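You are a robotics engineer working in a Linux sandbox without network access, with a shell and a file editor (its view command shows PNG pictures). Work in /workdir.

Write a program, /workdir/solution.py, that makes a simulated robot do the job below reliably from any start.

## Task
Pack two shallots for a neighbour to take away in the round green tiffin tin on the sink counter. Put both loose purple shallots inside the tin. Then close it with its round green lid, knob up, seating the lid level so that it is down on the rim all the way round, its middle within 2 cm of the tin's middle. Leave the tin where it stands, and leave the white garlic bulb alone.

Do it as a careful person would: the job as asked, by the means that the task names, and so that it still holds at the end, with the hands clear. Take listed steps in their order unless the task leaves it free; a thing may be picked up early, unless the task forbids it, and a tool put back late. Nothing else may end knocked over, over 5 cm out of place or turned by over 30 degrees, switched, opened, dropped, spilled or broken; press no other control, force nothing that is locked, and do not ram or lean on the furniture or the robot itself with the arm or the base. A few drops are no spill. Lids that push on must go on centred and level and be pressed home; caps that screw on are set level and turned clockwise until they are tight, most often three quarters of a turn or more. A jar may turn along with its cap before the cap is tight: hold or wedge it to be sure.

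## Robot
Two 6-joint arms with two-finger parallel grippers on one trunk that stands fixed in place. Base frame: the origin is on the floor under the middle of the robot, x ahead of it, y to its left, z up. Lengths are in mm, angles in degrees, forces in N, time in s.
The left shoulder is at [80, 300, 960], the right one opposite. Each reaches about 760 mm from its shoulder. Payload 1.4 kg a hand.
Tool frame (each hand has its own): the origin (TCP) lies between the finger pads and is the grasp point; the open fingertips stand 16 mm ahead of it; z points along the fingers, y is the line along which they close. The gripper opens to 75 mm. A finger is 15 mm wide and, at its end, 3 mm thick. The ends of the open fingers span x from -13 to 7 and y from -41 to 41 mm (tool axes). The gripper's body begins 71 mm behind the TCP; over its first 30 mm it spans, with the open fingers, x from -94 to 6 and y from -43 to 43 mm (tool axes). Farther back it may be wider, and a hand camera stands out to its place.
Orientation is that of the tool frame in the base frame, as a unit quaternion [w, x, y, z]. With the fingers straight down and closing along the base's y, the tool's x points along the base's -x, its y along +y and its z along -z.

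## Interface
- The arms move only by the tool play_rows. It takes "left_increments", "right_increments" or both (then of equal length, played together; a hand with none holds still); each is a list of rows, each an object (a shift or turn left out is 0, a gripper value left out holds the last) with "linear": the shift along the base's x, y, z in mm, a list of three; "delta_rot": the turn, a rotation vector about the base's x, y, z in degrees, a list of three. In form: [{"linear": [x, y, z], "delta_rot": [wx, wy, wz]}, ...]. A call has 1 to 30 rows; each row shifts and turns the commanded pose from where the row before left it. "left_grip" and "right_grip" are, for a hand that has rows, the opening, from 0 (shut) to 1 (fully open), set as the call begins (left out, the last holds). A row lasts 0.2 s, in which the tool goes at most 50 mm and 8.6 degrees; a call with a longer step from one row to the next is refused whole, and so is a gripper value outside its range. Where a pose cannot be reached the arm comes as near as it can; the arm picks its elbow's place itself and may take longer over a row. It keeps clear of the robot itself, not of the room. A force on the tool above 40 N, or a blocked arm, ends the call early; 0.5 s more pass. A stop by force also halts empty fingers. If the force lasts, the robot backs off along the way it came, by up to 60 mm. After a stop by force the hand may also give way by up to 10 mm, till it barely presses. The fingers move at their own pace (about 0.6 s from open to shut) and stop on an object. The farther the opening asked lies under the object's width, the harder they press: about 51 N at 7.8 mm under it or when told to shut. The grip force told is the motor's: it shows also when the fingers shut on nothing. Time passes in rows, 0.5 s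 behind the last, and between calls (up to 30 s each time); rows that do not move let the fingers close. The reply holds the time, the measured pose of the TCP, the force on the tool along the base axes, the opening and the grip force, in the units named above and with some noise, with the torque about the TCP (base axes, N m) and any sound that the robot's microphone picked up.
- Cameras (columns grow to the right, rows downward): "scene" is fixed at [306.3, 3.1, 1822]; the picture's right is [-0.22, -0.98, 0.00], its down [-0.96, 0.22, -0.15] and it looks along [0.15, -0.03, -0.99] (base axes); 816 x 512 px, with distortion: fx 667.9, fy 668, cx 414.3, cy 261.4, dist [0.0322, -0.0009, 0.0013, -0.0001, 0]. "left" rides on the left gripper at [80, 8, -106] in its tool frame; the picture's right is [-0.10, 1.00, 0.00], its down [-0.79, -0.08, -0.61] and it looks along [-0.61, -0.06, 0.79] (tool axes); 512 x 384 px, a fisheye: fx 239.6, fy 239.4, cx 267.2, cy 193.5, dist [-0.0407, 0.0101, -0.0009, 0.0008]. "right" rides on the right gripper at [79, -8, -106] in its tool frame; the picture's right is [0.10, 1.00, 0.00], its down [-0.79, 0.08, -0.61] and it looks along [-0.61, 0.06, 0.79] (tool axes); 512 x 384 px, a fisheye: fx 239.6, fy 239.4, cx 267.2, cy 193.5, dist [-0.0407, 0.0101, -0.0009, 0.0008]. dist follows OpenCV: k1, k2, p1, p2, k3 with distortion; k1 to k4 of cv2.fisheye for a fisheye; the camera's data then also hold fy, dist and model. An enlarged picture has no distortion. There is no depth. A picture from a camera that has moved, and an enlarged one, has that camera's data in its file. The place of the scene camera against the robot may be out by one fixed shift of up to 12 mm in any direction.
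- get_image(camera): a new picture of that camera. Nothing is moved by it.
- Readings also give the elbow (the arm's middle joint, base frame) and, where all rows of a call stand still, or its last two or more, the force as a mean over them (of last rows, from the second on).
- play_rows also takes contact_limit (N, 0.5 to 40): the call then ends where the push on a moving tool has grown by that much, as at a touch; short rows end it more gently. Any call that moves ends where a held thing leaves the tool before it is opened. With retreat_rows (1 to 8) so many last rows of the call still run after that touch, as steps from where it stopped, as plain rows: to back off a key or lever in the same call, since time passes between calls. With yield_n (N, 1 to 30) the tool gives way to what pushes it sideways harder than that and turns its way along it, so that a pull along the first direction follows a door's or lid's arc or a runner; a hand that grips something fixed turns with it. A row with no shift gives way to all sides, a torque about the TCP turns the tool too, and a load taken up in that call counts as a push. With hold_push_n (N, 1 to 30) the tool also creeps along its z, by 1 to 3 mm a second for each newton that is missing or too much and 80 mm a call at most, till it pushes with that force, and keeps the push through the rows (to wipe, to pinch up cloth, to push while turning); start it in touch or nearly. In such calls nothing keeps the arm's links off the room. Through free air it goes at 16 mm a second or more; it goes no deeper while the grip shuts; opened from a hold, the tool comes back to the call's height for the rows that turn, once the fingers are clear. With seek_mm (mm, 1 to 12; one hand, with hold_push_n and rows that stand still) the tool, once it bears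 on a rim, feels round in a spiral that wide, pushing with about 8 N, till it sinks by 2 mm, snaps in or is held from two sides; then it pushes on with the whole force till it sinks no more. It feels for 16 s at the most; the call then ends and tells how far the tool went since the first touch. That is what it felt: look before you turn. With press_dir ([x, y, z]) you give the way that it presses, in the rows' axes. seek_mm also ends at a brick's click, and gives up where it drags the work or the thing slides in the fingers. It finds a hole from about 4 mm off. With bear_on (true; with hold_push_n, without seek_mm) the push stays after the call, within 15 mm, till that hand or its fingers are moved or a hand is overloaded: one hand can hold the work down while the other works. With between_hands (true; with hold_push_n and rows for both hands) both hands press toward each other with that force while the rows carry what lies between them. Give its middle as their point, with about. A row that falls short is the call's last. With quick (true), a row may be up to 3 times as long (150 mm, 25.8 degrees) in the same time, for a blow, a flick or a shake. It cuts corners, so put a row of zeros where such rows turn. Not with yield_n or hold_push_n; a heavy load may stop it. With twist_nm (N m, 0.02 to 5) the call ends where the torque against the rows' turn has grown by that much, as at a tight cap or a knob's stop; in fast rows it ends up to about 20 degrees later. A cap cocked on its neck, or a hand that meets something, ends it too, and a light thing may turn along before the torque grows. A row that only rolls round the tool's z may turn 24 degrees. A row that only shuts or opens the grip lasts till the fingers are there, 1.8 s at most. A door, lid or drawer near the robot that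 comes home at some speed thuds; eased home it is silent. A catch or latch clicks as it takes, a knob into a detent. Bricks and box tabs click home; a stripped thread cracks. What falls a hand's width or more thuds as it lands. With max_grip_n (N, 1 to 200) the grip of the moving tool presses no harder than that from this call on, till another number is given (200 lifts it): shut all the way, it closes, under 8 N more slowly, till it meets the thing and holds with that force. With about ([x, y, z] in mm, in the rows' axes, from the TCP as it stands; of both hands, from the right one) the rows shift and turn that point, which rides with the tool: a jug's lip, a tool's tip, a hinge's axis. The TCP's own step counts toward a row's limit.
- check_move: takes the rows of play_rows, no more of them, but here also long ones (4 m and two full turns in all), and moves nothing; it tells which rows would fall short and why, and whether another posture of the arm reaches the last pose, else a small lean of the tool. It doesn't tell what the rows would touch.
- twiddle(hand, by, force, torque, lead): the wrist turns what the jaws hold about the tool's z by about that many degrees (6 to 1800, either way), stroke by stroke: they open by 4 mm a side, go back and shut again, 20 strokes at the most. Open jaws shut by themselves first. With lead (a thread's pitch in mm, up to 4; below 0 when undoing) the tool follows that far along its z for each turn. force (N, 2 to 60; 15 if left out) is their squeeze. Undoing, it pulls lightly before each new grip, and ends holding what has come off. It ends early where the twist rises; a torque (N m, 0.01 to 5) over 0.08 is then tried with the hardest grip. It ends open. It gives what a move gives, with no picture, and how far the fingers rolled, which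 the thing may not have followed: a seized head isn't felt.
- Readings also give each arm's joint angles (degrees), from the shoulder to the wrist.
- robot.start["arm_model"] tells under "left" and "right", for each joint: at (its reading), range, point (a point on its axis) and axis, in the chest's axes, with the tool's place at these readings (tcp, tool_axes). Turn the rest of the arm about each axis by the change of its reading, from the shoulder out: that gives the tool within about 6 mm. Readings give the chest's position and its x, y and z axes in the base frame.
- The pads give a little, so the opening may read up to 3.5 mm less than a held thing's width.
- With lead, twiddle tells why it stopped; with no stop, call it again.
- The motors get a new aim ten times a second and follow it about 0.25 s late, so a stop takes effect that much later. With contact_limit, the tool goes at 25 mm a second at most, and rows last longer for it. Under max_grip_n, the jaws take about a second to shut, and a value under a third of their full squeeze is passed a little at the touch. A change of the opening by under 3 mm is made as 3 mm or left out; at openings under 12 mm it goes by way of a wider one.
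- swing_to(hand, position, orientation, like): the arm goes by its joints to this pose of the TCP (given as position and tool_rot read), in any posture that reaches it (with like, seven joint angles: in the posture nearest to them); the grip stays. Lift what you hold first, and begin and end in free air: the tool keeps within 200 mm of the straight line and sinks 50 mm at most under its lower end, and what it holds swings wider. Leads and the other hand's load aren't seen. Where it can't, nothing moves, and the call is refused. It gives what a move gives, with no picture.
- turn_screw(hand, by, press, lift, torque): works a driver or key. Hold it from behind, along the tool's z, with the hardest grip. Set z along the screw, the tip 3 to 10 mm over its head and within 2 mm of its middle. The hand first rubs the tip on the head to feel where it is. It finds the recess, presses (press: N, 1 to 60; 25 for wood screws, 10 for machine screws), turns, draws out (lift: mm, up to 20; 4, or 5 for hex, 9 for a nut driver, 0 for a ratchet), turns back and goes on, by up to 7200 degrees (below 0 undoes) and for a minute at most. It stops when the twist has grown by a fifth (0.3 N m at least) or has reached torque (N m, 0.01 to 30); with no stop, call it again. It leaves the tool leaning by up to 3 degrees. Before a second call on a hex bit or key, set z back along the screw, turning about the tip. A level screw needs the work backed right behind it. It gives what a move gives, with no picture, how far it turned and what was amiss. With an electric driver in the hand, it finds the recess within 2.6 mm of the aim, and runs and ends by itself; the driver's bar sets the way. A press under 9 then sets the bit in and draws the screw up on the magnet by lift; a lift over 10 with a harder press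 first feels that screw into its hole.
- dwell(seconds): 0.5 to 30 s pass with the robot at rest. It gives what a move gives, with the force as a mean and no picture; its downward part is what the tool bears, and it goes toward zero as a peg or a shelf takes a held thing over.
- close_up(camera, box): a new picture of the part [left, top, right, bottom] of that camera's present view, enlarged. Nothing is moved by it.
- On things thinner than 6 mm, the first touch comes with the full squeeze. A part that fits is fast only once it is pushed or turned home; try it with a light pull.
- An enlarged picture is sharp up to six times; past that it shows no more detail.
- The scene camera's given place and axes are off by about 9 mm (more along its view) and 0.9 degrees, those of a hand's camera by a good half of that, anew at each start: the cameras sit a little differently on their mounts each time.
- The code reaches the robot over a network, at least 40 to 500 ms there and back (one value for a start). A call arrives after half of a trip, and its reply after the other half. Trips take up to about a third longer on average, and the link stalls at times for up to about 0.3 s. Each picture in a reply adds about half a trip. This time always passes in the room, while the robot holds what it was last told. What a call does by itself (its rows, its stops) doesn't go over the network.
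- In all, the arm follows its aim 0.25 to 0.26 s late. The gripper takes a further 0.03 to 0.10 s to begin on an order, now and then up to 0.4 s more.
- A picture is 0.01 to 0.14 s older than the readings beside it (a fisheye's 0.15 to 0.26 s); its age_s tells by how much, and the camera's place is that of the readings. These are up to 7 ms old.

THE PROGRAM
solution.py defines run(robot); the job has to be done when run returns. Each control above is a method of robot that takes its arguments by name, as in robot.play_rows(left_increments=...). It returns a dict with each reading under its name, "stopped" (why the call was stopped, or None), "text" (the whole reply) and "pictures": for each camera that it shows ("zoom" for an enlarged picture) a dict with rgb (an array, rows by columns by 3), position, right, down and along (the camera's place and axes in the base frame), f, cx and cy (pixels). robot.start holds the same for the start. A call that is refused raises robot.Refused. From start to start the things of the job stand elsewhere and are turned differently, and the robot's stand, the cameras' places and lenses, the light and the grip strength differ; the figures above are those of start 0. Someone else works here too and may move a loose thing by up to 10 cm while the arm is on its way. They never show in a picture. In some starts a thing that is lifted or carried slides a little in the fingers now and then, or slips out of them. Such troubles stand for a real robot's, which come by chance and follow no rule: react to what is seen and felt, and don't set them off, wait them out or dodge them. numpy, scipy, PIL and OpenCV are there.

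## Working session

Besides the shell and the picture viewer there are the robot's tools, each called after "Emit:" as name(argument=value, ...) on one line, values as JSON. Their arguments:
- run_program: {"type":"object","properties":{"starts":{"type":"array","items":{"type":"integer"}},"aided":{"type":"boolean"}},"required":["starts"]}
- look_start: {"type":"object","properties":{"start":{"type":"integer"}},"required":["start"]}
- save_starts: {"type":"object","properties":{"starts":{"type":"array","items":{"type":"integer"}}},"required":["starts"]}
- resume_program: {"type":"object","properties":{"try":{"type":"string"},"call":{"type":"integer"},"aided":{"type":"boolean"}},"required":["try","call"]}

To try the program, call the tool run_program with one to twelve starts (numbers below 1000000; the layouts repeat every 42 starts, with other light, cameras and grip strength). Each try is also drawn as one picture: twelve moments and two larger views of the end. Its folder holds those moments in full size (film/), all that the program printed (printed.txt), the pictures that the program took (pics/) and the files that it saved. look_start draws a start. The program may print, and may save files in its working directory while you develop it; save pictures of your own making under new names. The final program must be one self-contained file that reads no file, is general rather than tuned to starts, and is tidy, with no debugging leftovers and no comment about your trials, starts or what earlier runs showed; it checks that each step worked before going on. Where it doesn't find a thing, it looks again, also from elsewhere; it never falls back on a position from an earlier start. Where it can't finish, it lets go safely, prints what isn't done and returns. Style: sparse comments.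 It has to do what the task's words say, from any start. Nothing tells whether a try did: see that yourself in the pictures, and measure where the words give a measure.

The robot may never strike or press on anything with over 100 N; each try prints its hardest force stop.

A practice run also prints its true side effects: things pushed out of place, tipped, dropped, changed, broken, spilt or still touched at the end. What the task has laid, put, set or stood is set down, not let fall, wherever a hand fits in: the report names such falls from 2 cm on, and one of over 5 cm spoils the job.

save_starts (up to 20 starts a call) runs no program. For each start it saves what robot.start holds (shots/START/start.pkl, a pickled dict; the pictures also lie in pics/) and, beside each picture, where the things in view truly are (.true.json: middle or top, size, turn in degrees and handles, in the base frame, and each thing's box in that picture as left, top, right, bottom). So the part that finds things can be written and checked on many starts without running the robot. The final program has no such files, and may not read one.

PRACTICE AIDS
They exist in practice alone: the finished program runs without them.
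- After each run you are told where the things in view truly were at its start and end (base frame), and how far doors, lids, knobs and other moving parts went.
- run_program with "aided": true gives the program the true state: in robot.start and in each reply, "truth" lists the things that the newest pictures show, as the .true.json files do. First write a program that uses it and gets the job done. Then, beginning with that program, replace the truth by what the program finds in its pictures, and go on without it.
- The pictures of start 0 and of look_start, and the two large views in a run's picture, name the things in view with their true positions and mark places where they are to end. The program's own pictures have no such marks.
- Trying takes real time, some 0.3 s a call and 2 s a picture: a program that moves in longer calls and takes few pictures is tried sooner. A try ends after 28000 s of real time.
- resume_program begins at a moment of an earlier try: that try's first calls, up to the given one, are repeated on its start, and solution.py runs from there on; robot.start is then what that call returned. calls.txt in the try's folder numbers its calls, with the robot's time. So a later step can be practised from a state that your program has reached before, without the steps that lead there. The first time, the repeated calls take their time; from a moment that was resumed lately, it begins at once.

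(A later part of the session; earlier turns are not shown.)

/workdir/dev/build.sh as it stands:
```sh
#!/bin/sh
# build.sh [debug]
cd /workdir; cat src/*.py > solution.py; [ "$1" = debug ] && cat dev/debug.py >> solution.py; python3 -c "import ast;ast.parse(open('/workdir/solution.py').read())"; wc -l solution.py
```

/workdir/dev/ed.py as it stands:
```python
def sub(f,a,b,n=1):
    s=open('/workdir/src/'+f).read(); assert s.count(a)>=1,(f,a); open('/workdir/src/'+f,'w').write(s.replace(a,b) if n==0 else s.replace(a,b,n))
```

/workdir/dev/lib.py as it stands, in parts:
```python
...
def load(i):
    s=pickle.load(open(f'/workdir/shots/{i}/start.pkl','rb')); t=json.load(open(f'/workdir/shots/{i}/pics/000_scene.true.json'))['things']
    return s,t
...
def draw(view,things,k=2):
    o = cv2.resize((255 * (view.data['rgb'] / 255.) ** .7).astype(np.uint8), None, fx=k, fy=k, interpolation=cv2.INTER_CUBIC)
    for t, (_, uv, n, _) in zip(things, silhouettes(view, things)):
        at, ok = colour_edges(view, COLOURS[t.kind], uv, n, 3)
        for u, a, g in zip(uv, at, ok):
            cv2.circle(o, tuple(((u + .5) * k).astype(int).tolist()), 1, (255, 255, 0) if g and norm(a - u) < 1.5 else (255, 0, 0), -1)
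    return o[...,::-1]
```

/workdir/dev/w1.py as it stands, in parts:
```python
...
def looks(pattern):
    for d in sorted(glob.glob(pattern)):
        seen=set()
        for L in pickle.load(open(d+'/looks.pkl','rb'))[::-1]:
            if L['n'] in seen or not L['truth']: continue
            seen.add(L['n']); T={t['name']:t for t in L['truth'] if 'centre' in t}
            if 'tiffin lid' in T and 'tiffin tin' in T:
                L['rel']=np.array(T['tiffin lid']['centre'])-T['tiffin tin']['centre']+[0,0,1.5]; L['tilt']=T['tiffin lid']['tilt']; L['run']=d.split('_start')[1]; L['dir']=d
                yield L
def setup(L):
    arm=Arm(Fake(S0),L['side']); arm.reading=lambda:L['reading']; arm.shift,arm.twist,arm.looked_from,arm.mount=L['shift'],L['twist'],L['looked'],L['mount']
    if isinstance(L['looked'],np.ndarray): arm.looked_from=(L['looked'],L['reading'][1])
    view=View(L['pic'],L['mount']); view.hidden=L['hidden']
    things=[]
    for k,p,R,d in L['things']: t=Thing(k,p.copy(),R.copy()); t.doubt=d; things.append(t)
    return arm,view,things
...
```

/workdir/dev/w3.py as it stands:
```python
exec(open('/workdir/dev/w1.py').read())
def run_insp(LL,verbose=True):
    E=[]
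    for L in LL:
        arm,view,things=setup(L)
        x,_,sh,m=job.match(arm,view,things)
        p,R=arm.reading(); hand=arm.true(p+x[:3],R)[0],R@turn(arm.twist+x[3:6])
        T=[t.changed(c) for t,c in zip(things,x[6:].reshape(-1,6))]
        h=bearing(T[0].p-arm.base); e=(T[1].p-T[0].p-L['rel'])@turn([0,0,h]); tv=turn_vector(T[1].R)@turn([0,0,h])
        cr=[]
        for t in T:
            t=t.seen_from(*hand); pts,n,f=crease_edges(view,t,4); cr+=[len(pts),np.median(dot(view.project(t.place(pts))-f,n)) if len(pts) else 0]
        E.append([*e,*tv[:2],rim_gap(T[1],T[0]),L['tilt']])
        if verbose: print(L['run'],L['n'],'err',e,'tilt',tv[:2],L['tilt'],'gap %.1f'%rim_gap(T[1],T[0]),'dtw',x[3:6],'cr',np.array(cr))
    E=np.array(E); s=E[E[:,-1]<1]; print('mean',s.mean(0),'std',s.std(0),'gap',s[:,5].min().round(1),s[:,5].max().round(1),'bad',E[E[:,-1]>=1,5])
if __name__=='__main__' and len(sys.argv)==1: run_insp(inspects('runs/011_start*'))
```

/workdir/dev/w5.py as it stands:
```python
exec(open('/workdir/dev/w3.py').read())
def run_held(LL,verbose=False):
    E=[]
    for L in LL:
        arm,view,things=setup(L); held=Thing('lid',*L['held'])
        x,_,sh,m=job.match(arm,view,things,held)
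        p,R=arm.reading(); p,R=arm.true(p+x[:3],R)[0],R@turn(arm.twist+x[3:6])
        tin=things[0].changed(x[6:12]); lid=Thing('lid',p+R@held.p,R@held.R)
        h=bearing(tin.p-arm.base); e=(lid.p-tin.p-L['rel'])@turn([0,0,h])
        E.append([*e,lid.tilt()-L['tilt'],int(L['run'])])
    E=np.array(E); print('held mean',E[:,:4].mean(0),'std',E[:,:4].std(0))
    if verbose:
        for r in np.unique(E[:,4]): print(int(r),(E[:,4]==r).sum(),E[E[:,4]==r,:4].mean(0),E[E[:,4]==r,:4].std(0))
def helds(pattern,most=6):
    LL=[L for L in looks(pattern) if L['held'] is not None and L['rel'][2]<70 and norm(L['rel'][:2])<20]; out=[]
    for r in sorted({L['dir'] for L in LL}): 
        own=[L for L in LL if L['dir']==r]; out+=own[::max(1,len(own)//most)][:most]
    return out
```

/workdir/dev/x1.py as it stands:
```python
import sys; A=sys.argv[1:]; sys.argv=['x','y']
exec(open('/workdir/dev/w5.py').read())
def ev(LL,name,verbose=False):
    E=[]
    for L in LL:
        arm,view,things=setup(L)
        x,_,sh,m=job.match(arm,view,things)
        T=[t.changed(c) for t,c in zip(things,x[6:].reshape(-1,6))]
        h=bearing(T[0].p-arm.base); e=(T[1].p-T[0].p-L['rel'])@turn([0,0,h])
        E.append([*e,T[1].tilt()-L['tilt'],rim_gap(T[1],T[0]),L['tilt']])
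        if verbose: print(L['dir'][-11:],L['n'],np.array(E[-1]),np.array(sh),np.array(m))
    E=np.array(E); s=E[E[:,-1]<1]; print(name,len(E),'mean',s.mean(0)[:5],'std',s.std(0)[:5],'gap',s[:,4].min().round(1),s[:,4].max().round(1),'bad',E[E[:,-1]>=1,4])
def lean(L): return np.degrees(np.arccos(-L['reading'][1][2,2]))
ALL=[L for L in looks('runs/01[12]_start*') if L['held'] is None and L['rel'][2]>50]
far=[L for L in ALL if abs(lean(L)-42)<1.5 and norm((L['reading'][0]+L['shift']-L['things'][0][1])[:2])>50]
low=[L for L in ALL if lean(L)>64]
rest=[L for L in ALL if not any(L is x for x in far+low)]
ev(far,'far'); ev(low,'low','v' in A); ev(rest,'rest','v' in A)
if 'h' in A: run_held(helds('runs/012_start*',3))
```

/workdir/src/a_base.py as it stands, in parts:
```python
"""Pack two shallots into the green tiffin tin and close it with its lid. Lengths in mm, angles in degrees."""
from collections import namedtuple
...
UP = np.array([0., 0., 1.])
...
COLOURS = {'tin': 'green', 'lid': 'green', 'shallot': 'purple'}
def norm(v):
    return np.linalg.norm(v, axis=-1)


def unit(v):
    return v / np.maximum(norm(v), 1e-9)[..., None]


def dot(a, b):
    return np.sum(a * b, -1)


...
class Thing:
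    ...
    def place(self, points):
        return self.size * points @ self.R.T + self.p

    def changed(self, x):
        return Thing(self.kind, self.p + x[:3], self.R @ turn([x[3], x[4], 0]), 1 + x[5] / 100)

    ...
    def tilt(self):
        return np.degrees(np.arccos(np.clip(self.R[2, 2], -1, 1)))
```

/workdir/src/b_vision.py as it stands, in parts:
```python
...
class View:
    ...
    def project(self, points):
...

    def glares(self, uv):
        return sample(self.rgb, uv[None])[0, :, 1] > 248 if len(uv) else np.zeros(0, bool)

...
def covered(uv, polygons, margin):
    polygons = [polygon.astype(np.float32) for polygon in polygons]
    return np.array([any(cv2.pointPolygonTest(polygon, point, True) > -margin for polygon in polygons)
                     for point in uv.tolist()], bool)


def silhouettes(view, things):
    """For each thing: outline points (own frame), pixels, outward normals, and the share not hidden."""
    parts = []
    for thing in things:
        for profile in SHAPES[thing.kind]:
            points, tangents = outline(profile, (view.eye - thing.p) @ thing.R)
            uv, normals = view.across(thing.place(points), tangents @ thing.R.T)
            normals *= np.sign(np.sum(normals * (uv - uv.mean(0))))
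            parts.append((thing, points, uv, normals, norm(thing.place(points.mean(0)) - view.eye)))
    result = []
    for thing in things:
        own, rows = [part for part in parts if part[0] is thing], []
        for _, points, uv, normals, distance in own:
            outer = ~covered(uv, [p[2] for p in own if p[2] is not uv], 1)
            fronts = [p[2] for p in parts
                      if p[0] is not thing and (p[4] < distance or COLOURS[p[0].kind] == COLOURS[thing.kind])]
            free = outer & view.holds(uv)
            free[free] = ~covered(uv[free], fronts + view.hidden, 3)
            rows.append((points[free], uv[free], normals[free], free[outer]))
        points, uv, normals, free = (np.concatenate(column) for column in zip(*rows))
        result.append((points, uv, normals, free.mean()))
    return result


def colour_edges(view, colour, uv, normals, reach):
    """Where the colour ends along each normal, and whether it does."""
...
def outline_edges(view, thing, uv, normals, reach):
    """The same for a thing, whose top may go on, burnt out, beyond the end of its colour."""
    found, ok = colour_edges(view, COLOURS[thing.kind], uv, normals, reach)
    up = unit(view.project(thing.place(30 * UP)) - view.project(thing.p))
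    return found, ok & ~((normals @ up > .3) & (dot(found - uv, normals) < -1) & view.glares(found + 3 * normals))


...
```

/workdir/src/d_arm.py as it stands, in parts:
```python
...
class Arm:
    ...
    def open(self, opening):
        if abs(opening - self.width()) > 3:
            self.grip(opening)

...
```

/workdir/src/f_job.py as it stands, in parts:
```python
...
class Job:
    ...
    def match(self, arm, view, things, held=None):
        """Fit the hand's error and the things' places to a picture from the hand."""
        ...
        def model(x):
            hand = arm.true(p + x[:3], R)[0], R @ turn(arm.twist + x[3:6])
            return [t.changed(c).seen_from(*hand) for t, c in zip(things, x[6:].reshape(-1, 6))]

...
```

View /tmp/m.jpg

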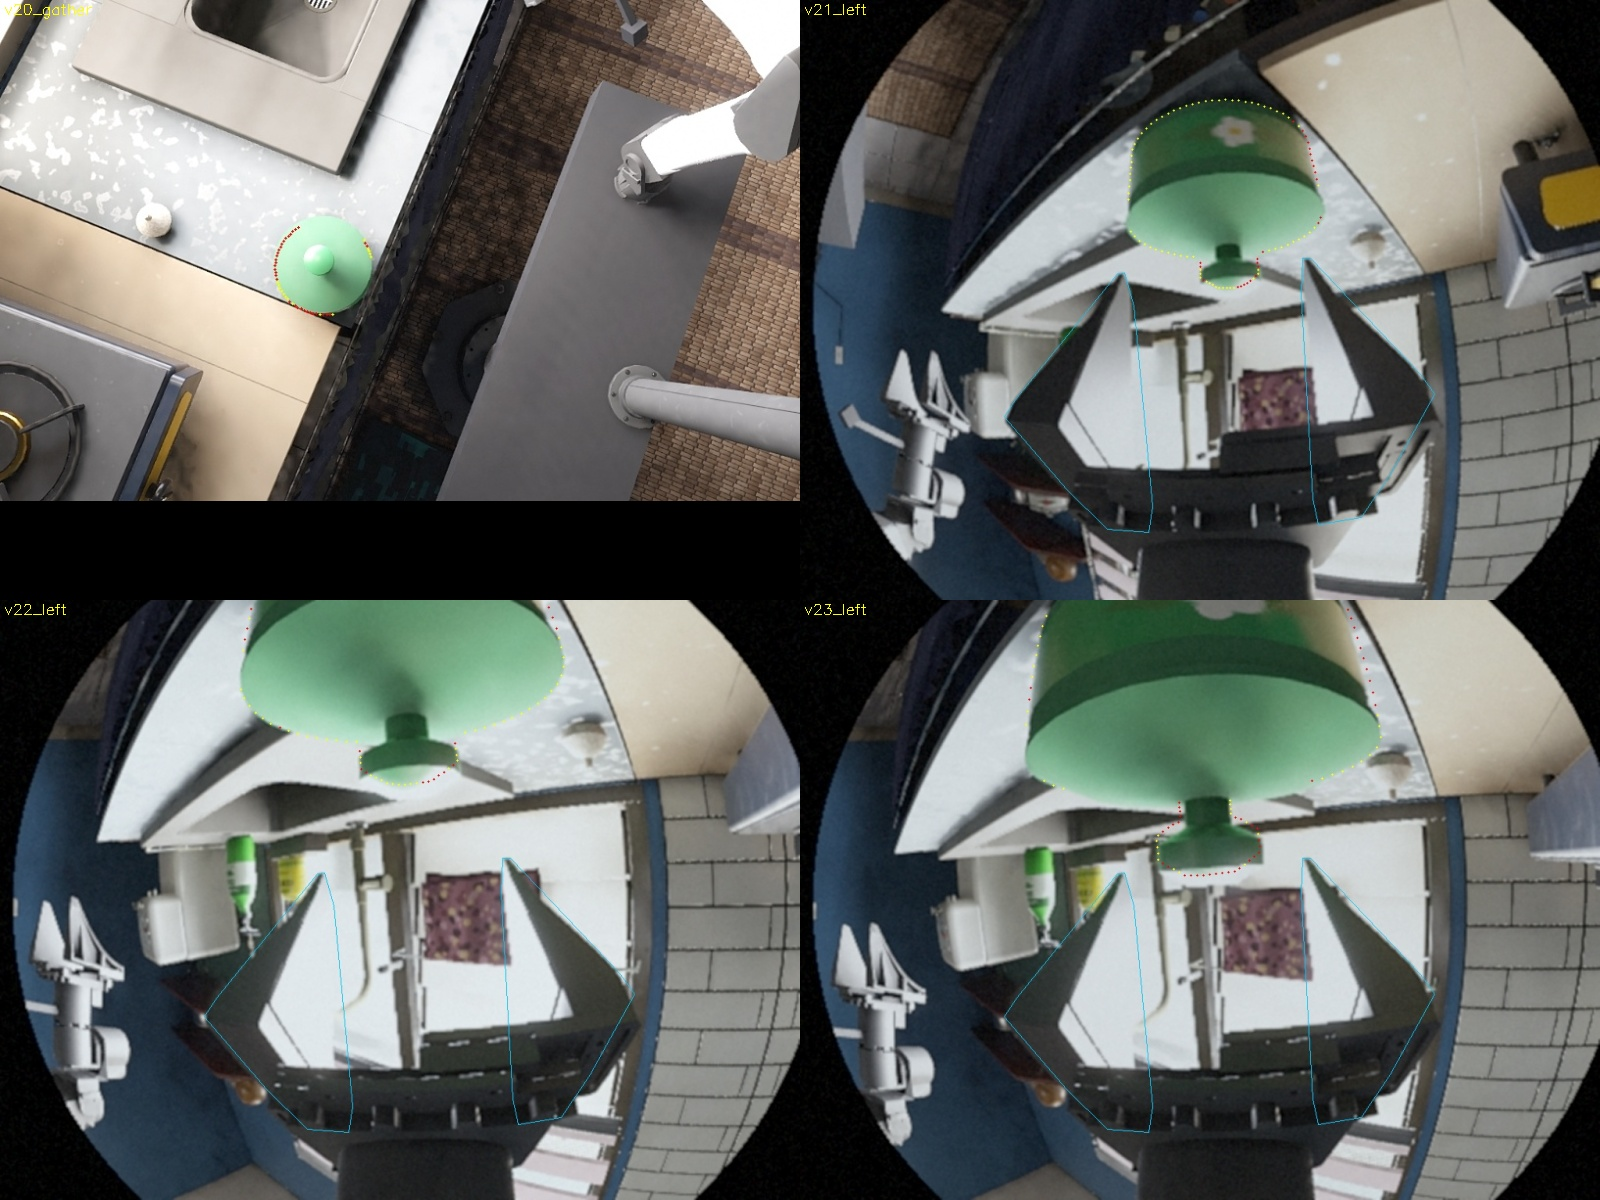

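```bash
cd /workdir; cat > dev/x3.py <<'E'
import sys; A=sys.argv[1:]; sys.argv=['x','y']
exec(open('/workdir/dev/w5.py').read())
E=[]
for d in sorted(glob.glob('runs/01[1-9]_start*')):
    try: LL=pickle.load(open(d+'/looks.pkl','rb'))
    except FileNotFoundError: continue
    for n in sorted({L['n'] for L in LL}):
        G=[L for L in LL if L['n']==n and len(L['things'])>1 and L['things'][1][3][0]==12]
        if not G or not G[0]['truth']: continue
        T={t['name']:t for t in G[0]['truth'] if 'centre' in t}
        if 'tiffin lid' not in T or 'tiffin tin' not in T: continue
        rel=np.array(T['tiffin lid']['centre'])-T['tiffin tin']['centre']+[0,0,1.5]
        row=[]
        for L in G[:3]:
            arm,view,things=setup(L)
            x,_,sh,m=job.match(arm,view,things)
            t=[t.changed(c) for t,c in zip(things,x[6:].reshape(-1,6))]
            e=t[1].p-t[0].p-rel; row.append((m[1]*np.dot(sh,m),norm(e),e[2],t[1].tilt()))
        row=np.array(row); b=row[np.argmax(row[:,0])]; E.append(b)
        if row[:2,1].max()>5 and rel[2]>50 or b[1]>4: print(d[5:],n,rel,row.round(2).tolist())
E=np.array(E); print(len(E),np.percentile(E[:,1],[50,90,100]))
E
python3 dev/x3.py; for t in 230 215 200; do sed -i -E "s/\[0, :, 1\] > [0-9]+ if/[0, :, 1] > $t if/" src/b_vision.py; echo == $t; python3 dev/x3.py; python3 dev/x1.py h; done; sed -i -E "s/\[0, :, 1\] > [0-9]+ if/[0, :, 1] > 248 if/" src/b_vision.py
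```

```text
011_start7 50 [ 2.  -2.  54.5] [[1.05, 4.8, 3.68, 1.35], [1.05, 4.95, 3.77, 1.33]]
012_start7 17 [-16.  137.   -0.5] [[0.12, 146.05, 52.88, 1.5], [0.0, 54.96, 54.3, 0.3], [1.29, 4.54, 1.05, 0.64]]
013_start128 21 [ 1.   0.  54.5] [[0.34, 10.19, -8.23, 3.83], [0.31, 10.53, -8.29, 3.63]]
013_start128 30 [ 1.   0.  54.5] [[0.56, 1.91, 0.51, 1.18], [0.39, 6.49, -5.44, 3.31]]
51 [ 1.28  2.94 10.19]
== 230
011_start7 50 [ 2.  -2.  54.5] [[1.07, 4.8, 3.68, 1.35], [1.07, 4.95, 3.77, 1.33]]
012_start7 17 [-16.  137.   -0.5] [[0.03, 150.88, 54.35, 0.34], [0.0, 54.96, 54.3, 0.3], [1.32, 4.4, 1.22, 0.7]]
013_start128 21 [ 1.   0.  54.5] [[0.34, 10.19, -8.23, 3.83], [0.31, 10.53, -8.29, 3.63]]
013_start128 30 [ 1.   0.  54.5] [[0.56, 1.91, 0.51, 1.18], [0.39, 6.49, -5.44, 3.31]]
51 [ 1.44  2.94 10.19]
far 26 mean [-0.66 -0.32  0.62  0.57  1.24] std [1.2  0.63 1.33 0.32 1.54] gap -0.7 5.3 bad [8.26]
low 15 mean [ 0.62 -0.23  0.04  0.31  0.38] std [0.6  0.41 0.49 0.19 0.62] gap -0.8 1.9 bad [ 9.31 10.  ]
rest 36 mean [-0.54 -0.62  0.99  0.82  1.89] std [1.02 0.71 1.24 0.53 1.52] gap -0.9 4.7 bad []
held mean [ 0.15 -0.08 -0.61  0.01] std [0.46 0.35 0.53 0.42]
== 215
011_start7 50 [ 2.  -2.  54.5] [[1.07, 4.8, 3.68, 1.35], [1.07, 4.95, 3.77, 1.33]]
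012_start7 17 [-16.  137.   -0.5] [[0.03, 150.88, 54.35, 0.34], [0.0, 54.96, 54.3, 0.3], [1.44, 4.16, 1.01, 0.58]]
013_start128 21 [ 1.   0.  54.5] [[0.34, 10.19, -8.23, 3.83], [0.31, 10.53, -8.29, 3.63]]
013_start128 30 [ 1.   0.  54.5] [[0.56, 1.91, 0.51, 1.18], [0.39, 6.49, -5.44, 3.31]]
51 [ 1.54  2.87 10.19]
far 26 mean [-0.67 -0.31  0.61  0.57  1.22] std [1.17 0.63 1.31 0.34 1.55] gap -0.7 5.3 bad [8.26]
low 15 mean [ 0.65 -0.23  0.03  0.32  0.37] std [0.65 0.4  0.55 0.19 0.7 ] gap -1.1 2.0 bad [ 9.31 10.  ]
rest 36 mean [-0.52 -0.63  0.95  0.81  1.83] std [1.03 0.73 1.23 0.53 1.52] gap -1.0 4.7 bad []
held mean [ 0.15 -0.08 -0.6   0.01] std [0.45 0.35 0.54 0.42]
== 200
011_start7 50 [ 2.  -2.  54.5] [[1.07, 4.8, 3.68, 1.35], [1.07, 4.95, 3.77, 1.33]]
012_start7 17 [-16.  137.   -0.5] [[0.03, 150.88, 54.35, 0.34], [0.0, 54.96, 54.3, 0.3], [1.4, 4.57, 1.1, 0.68]]
013_start128 21 [ 1.   0.  54.5] [[0.34, 10.19, -8.23, 3.83], [0.31, 10.53, -8.29, 3.63]]
51 [ 1.47  2.83 10.19]
far 26 mean [-0.67 -0.31  0.62  0.56  1.23] std [1.17 0.62 1.32 0.33 1.55] gap -0.7 5.3 bad [8.26]
low 15 mean [ 0.63 -0.23  0.04  0.31  0.37] std [0.62 0.4  0.48 0.18 0.6 ] gap -0.8 1.8 bad [ 9.31 10.  ]
rest 36 mean [-0.5  -0.63  0.94  0.82  1.83] std [1.03 0.73 1.24 0.52 1.53] gap -0.9 4.7 bad []
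held mean [ 0.16 -0.08 -0.6   0.01] std [0.45 0.35 0.54 0.43]
```

```bash
cd /workdir; cat > dev/x4.py <<'E'
import sys; A=sys.argv[1:]; sys.argv=['x','y']
exec(open('/workdir/dev/w5.py').read())
L=[L for L in pickle.load(open(A[0]+'/looks.pkl','rb')) if L['n']==int(A[1])][int(A[2])]
arm,view,things=setup(L)
log=[]; _s=silhouettes
_fit=fit
def fit(view,model,sigma,reaches,shift=0.):
    print('rough',shift); out=[]
    for k in range(len(reaches)+1):
        x=_fit(view,model,sigma,reaches[:k],shift)[0] if k else 0*sigma
        print(k,x.round(1))
        if k in(0,1,3,7): out.append(np.ascontiguousarray(draw(view,model(x),4))[40*4:210*4,180*4:370*4])
    cv2.imwrite('/tmp/m.jpg',np.vstack([np.hstack(out[:2]),np.hstack(out[2:])]))
    return _fit(view,model,sigma,reaches,shift)
job.match(arm,view,things)
print(view.rgb[176:196,274].round())
E
python3 dev/x4.py runs/013_start128 21 0
```

```text
rough [ 0. -4.]
0 [0. 0. 0. 0. 0. 0. 0. 0. 0. 0. 0. 0. 0. 0. 0. 0. 0. 0.]
1 [-0.7  0.2  0.4  0.   0.  -0.   0.3 -0.2  0.   0.   0.  -0.   1.7  0.3 -2.  -0.2 -0.5 -0. ]
2 [-1.   0.3  0.8  0.1 -0.  -0.   0.5 -0.4  0.   0.   0.  -0.   2.1  0.9 -4.4  1.7  0.  -0. ]
3 [-1.2  0.7  1.6  0.1 -0.  -0.1  0.4 -0.5  0.   0.  -0.  -0.   4.7 -0.8 -5.4  3.1  1.8 -0. ]
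4 [-1.2  0.8  1.6  0.1  0.1 -0.1  0.3 -0.5  0.   0.  -0.  -0.   4.9 -0.8 -5.9  3.2  2.  -0. ]
5 [-1.   0.7  1.5  0.2  0.2 -0.1  0.1 -0.4  0.  -0.  -0.   0.   5.7 -1.4 -7.   3.3  2.2 -0. ]
6 [-1.1  0.7  1.4  0.1  0.2 -0.   0.1 -0.2  0.  -0.  -0.   0.   6.2 -3.6 -8.3  2.5  2.8 -0. ]
7 [-1.3  1.   1.8  0.1  0.2 -0.   0.3 -0.3  0.  -0.  -0.   0.   6.  -4.  -8.2  2.2  3.1 -0. ]
[[ 35.  70.  44.]
 [ 57. 101.  69.]
 [ 76. 126.  91.]
 [ 87. 140. 103.]
 [ 94. 147. 111.]
 [103. 154. 121.]
 [115. 162. 133.]
 [130. 171. 147.]
 [147. 180. 164.]
 [163. 189. 179.]
 [176. 195. 191.]
 [184. 199. 198.]
 [188. 199. 201.]
 [189. 197. 199.]
 [185. 192. 193.]
 [180. 187. 186.]
 [177. 183. 183.]
 [175. 181. 181.]
 [174. 180. 180.]
 [174. 179. 179.]]
```

View /tmp/m.jpg

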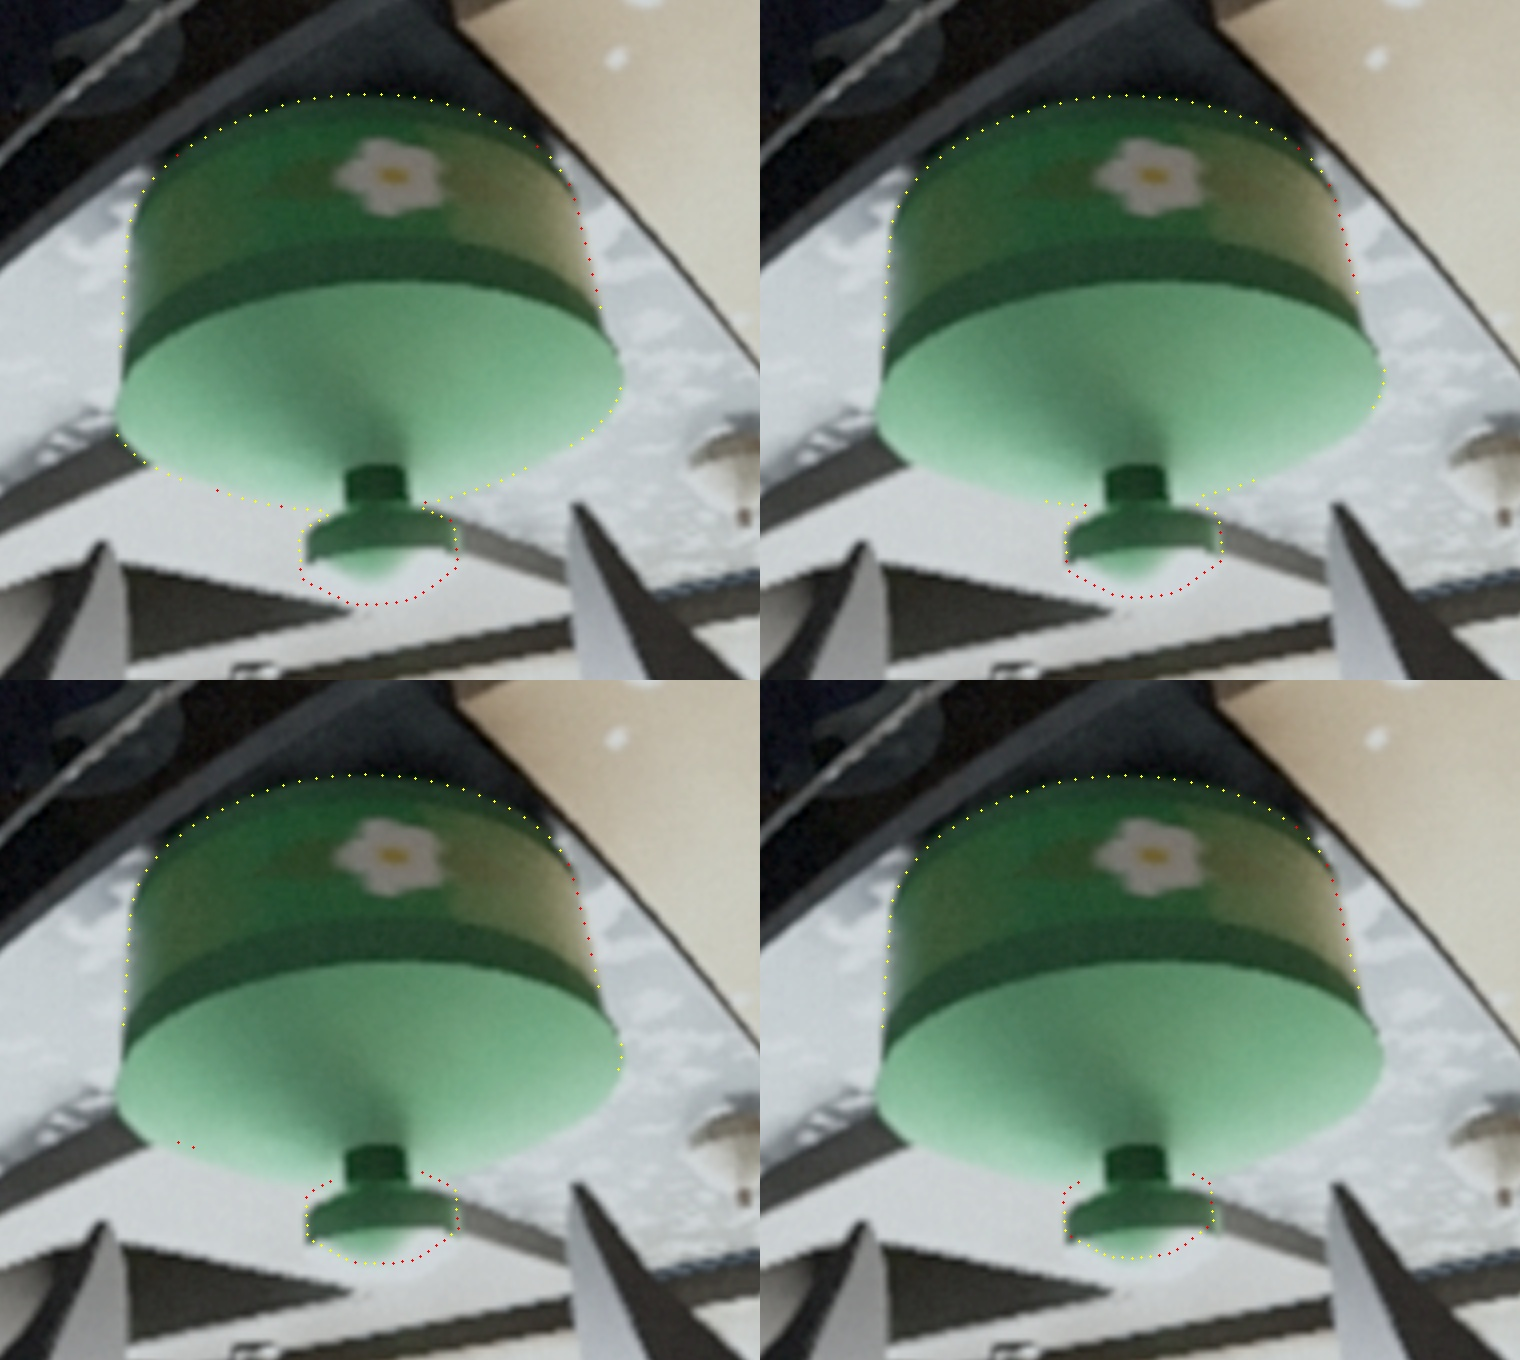

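```bash
cd /workdir; cp src/b_vision.py /tmp/b0.py; python3 - <<'E'
exec(open('/workdir/dev/ed.py').read())
sub('b_vision.py','''            free[free] = ~covered(uv[free], fronts + view.hidden, 3)
''','''            free[free] = ~covered(uv[free], view.hidden, 3) & ~covered((uv + 2 * normals)[free], fronts, 2)
''')
E
sed -i 's/01\[12\]_start/01[123]_start/' dev/x1.py; sed -i "s/runs\/012_start\*',3/runs\/01[23]_start*',3/" dev/x1.py
cp src/b_vision.py /tmp/b1.py
echo "== old"; cp /tmp/b0.py src/b_vision.py;  python3 dev/x1.py h
echo "== b"; cp /tmp/b1.py src/b_vision.py; python3 dev/x3.py; python3 dev/x1.py h
for t in 170 130 0; do echo "== b + pale $t"; sed "s/view.glares(found + 3 \* normals)/view.glares(found + 3 * normals, $t)/; s/def glares(self, uv):/def glares(self, uv, least=248):/; s/\[0, :, 1\] > 248/[0, :, 1] > least/" /tmp/b1.py > src/b_vision.py; python3 dev/x3.py; python3 dev/x1.py h; done; cp /tmp/b1.py src/b_vision.py
```

```text
== old
far 31 mean [-0.46 -0.32  0.46  0.55  1.06] std [1.31 0.57 1.31 0.34 1.51] gap -0.8 5.3 bad [8.26]
low 24 mean [ 0.67 -0.23  0.05  0.34  0.42] std [0.63 0.34 0.47 0.2  0.62] gap -0.8 1.9 bad [ 9.31 10.  ]
rest 49 mean [ 0.14 -0.61 -0.14  1.06  1.01] std [2.23 0.83 3.4  1.11 2.55] gap -7.8 4.7 bad []
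held mean [ 0.31 -0.09 -0.73  0.09] std [0.56 0.33 0.65 0.4 ]
== b
011_start7 50 [ 2.  -2.  54.5] [[1.12, 4.94, 3.7, 1.24], [1.1, 5.16, 3.81, 1.22]]
012_start7 17 [-16.  137.   -0.5] [[0.38, 145.55, 47.22, 2.1], [0.0, 54.96, 54.3, 0.3], [1.39, 5.3, 1.0, 0.7]]
51 [1.22 2.59 5.3 ]
far 31 mean [-0.51 -0.27  0.36  0.53  0.94] std [1.29 0.57 1.35 0.33 1.49] gap -1.0 5.3 bad [7.84]
low 24 mean [ 0.6  -0.2   0.08  0.35  0.46] std [0.67 0.35 0.49 0.21 0.66] gap -0.7 1.9 bad [ 9.44 10.  ]
rest 49 mean [ 0.15 -0.65 -0.15  0.97  0.9 ] std [2.2  0.89 3.24 1.04 2.43] gap -7.8 4.3 bad []
held mean [ 0.26 -0.09 -0.71  0.09] std [0.55 0.33 0.62 0.41]
== b + pale 170
011_start7 50 [ 2.  -2.  54.5] [[1.12, 4.94, 3.7, 1.24], [1.11, 5.18, 3.82, 1.21]]
012_start7 17 [-16.  137.   -0.5] [[0.07, 146.33, 48.95, 2.02], [0.0, 54.96, 54.3, 0.3], [1.27, 5.4, 1.12, 0.69]]
51 [1.21 2.58 5.4 ]
far 31 mean [-0.53 -0.26  0.38  0.54  0.96] std [1.29 0.57 1.34 0.32 1.48] gap -1.0 5.3 bad [7.98]
low 24 mean [ 0.6  -0.2   0.07  0.34  0.44] std [0.66 0.34 0.49 0.21 0.65] gap -0.8 1.8 bad [9.26 9.97]
rest 49 mean [-0.07 -0.5   0.21  0.79  1.07] std [1.56 0.71 2.41 0.68 2.06] gap -8.0 4.3 bad []
held mean [ 0.27 -0.09 -0.71  0.08] std [0.54 0.33 0.63 0.41]
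== b + pale 130
011_start7 50 [ 2.  -2.  54.5] [[1.12, 4.94, 3.7, 1.24], [1.11, 5.18, 3.82, 1.21]]
012_start7 17 [-16.  137.   -0.5] [[0.16, 146.95, 47.17, 2.26], [0.0, 55.15, 54.8, 0.97], [1.43, 4.73, 0.91, 0.66]]
51 [1.18 2.65 4.94]
far 31 mean [-0.52 -0.28  0.38  0.53  0.95] std [1.28 0.58 1.34 0.32 1.47] gap -1.0 5.2 bad [8.1]
low 24 mean [ 0.6  -0.21  0.08  0.33  0.43] std [0.66 0.34 0.48 0.2  0.62] gap -0.8 1.7 bad [9.31 9.99]
rest 49 mean [-0.07 -0.51  0.22  0.79  1.08] std [1.54 0.71 2.4  0.67 2.05] gap -8.0 4.3 bad []
held mean [ 0.27 -0.09 -0.71  0.08] std [0.53 0.33 0.63 0.41]
== b + pale 0
011_start7 50 [ 2.  -2.  54.5] [[1.12, 4.94, 3.73, 1.29], [1.11, 5.18, 3.8, 1.2]]
012_start7 17 [-16.  137.   -0.5] [[0.02, 146.98, 54.31, 0.87], [0.0, 54.91, 54.21, 0.42], [1.26, 4.84, 1.07, 0.68]]
51 [1.34 2.79 4.94]
far 31 mean [-0.51 -0.27  0.37  0.54  0.95] std [1.24 0.56 1.31 0.33 1.46] gap -1.0 5.2 bad [8.05]
low 24 mean [ 0.59 -0.2   0.08  0.33  0.44] std [0.68 0.34 0.48 0.21 0.63] gap -0.8 1.8 bad [ 9.26 10.09]
rest 49 mean [-0.08 -0.52  0.23  0.79  1.08] std [1.54 0.71 2.4  0.68 2.05] gap -8.0 4.3 bad []
held mean [ 0.27 -0.09 -0.71  0.09] std [0.53 0.33 0.63 0.41]
```

```bash
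cd /workdir; python3 - <<'E'
exec(open('/workdir/dev/ed.py').read())
sub('b_vision.py','''    """The same for a thing, whose top may go on, burnt out, beyond the end of its colour."""
    found, ok = colour_edges(view, COLOURS[thing.kind], uv, normals, reach)
    up = unit(view.project(thing.place(30 * UP)) - view.project(thing.p))
    return found, ok & ~((normals @ up > .3) & (dot(found - uv, normals) < -1) & view.glares(found + 3 * normals))
''','''    """The same for a thing. The lid's glossy top may go on beyond the end of its colour."""
    found, ok = colour_edges(view, COLOURS[thing.kind], uv, normals, reach)
    if thing.kind == 'lid':
        up = unit(view.project(thing.place(30 * UP)) - view.project(thing.p))
        ok &= (normals @ up < .3) | (dot(found - uv, normals) > -1)
    return found, ok
''')
E
python3 dev/x3.py; python3 dev/x1.py h; cat dev/v3.py; time python3 dev/v3.py | tail -12
```

```text
011_start7 50 [ 2.  -2.  54.5] [[1.12, 4.94, 3.73, 1.29], [1.11, 5.18, 3.8, 1.2]]
012_start7 17 [-16.  137.   -0.5] [[0.02, 146.98, 54.31, 0.87], [0.0, 54.96, 54.3, 0.3], [1.23, 5.31, 1.11, 0.66]]
51 [1.16 2.79 5.31]
far 31 mean [-0.52 -0.27  0.37  0.54  0.95] std [1.25 0.56 1.31 0.33 1.46] gap -1.0 5.2 bad [8.05]
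low 24 mean [ 0.6  -0.2   0.07  0.33  0.42] std [0.67 0.33 0.47 0.2  0.62] gap -0.8 1.8 bad [ 9.26 10.09]
rest 49 mean [-0.08 -0.5   0.22  0.79  1.08] std [1.54 0.71 2.38 0.68 2.04] gap -7.9 4.3 bad []
held mean [ 0.27 -0.09 -0.71  0.09] std [0.53 0.33 0.63 0.41]
exec(open('/workdir/dev/lib.py').read())
bad=0;E=[];t0=time.time()
for i in range(60):
    s,t=load(i);v=View(s['pictures']['scene'])
    j=Job(Fake(s)); j.gather(v,None); sc=j.scene
    tin,lid=tr(t,'tiffin tin')[0],tr(t,'tiffin lid')[0]
    if not(sc.tin and sc.lid) or len(sc.loose)!=2: print(i,'missing',sc.tin,sc.lid,len(sc.loose)); continue
    e=(sc.tin.p-tin)[:2]; d=(sc.lid.p-lid)[:2]-e
    E.append([*e,*d])
    if norm(d)>12: print(i,e,d)
print(np.percentile(E,[0,10,50,90,100],axis=0),time.time()-t0)
[[-21.3  -24.43  -6.27  -5.71]
 [ -8.16  -8.11  -1.57  -3.31]
 [  3.7    2.05   0.84   1.12]
 [ 14.42  13.03   3.48   5.13]
 [ 32.31  28.24   6.    10.3 ]] 35.028085470199585
real	0m35.477s
user	0m29.889s
sys	0m4.129s
```

```bash
cd /workdir; sh dev/build.sh debug; cp src/*.py bak/c4/
```

```text
1381 solution.py
```

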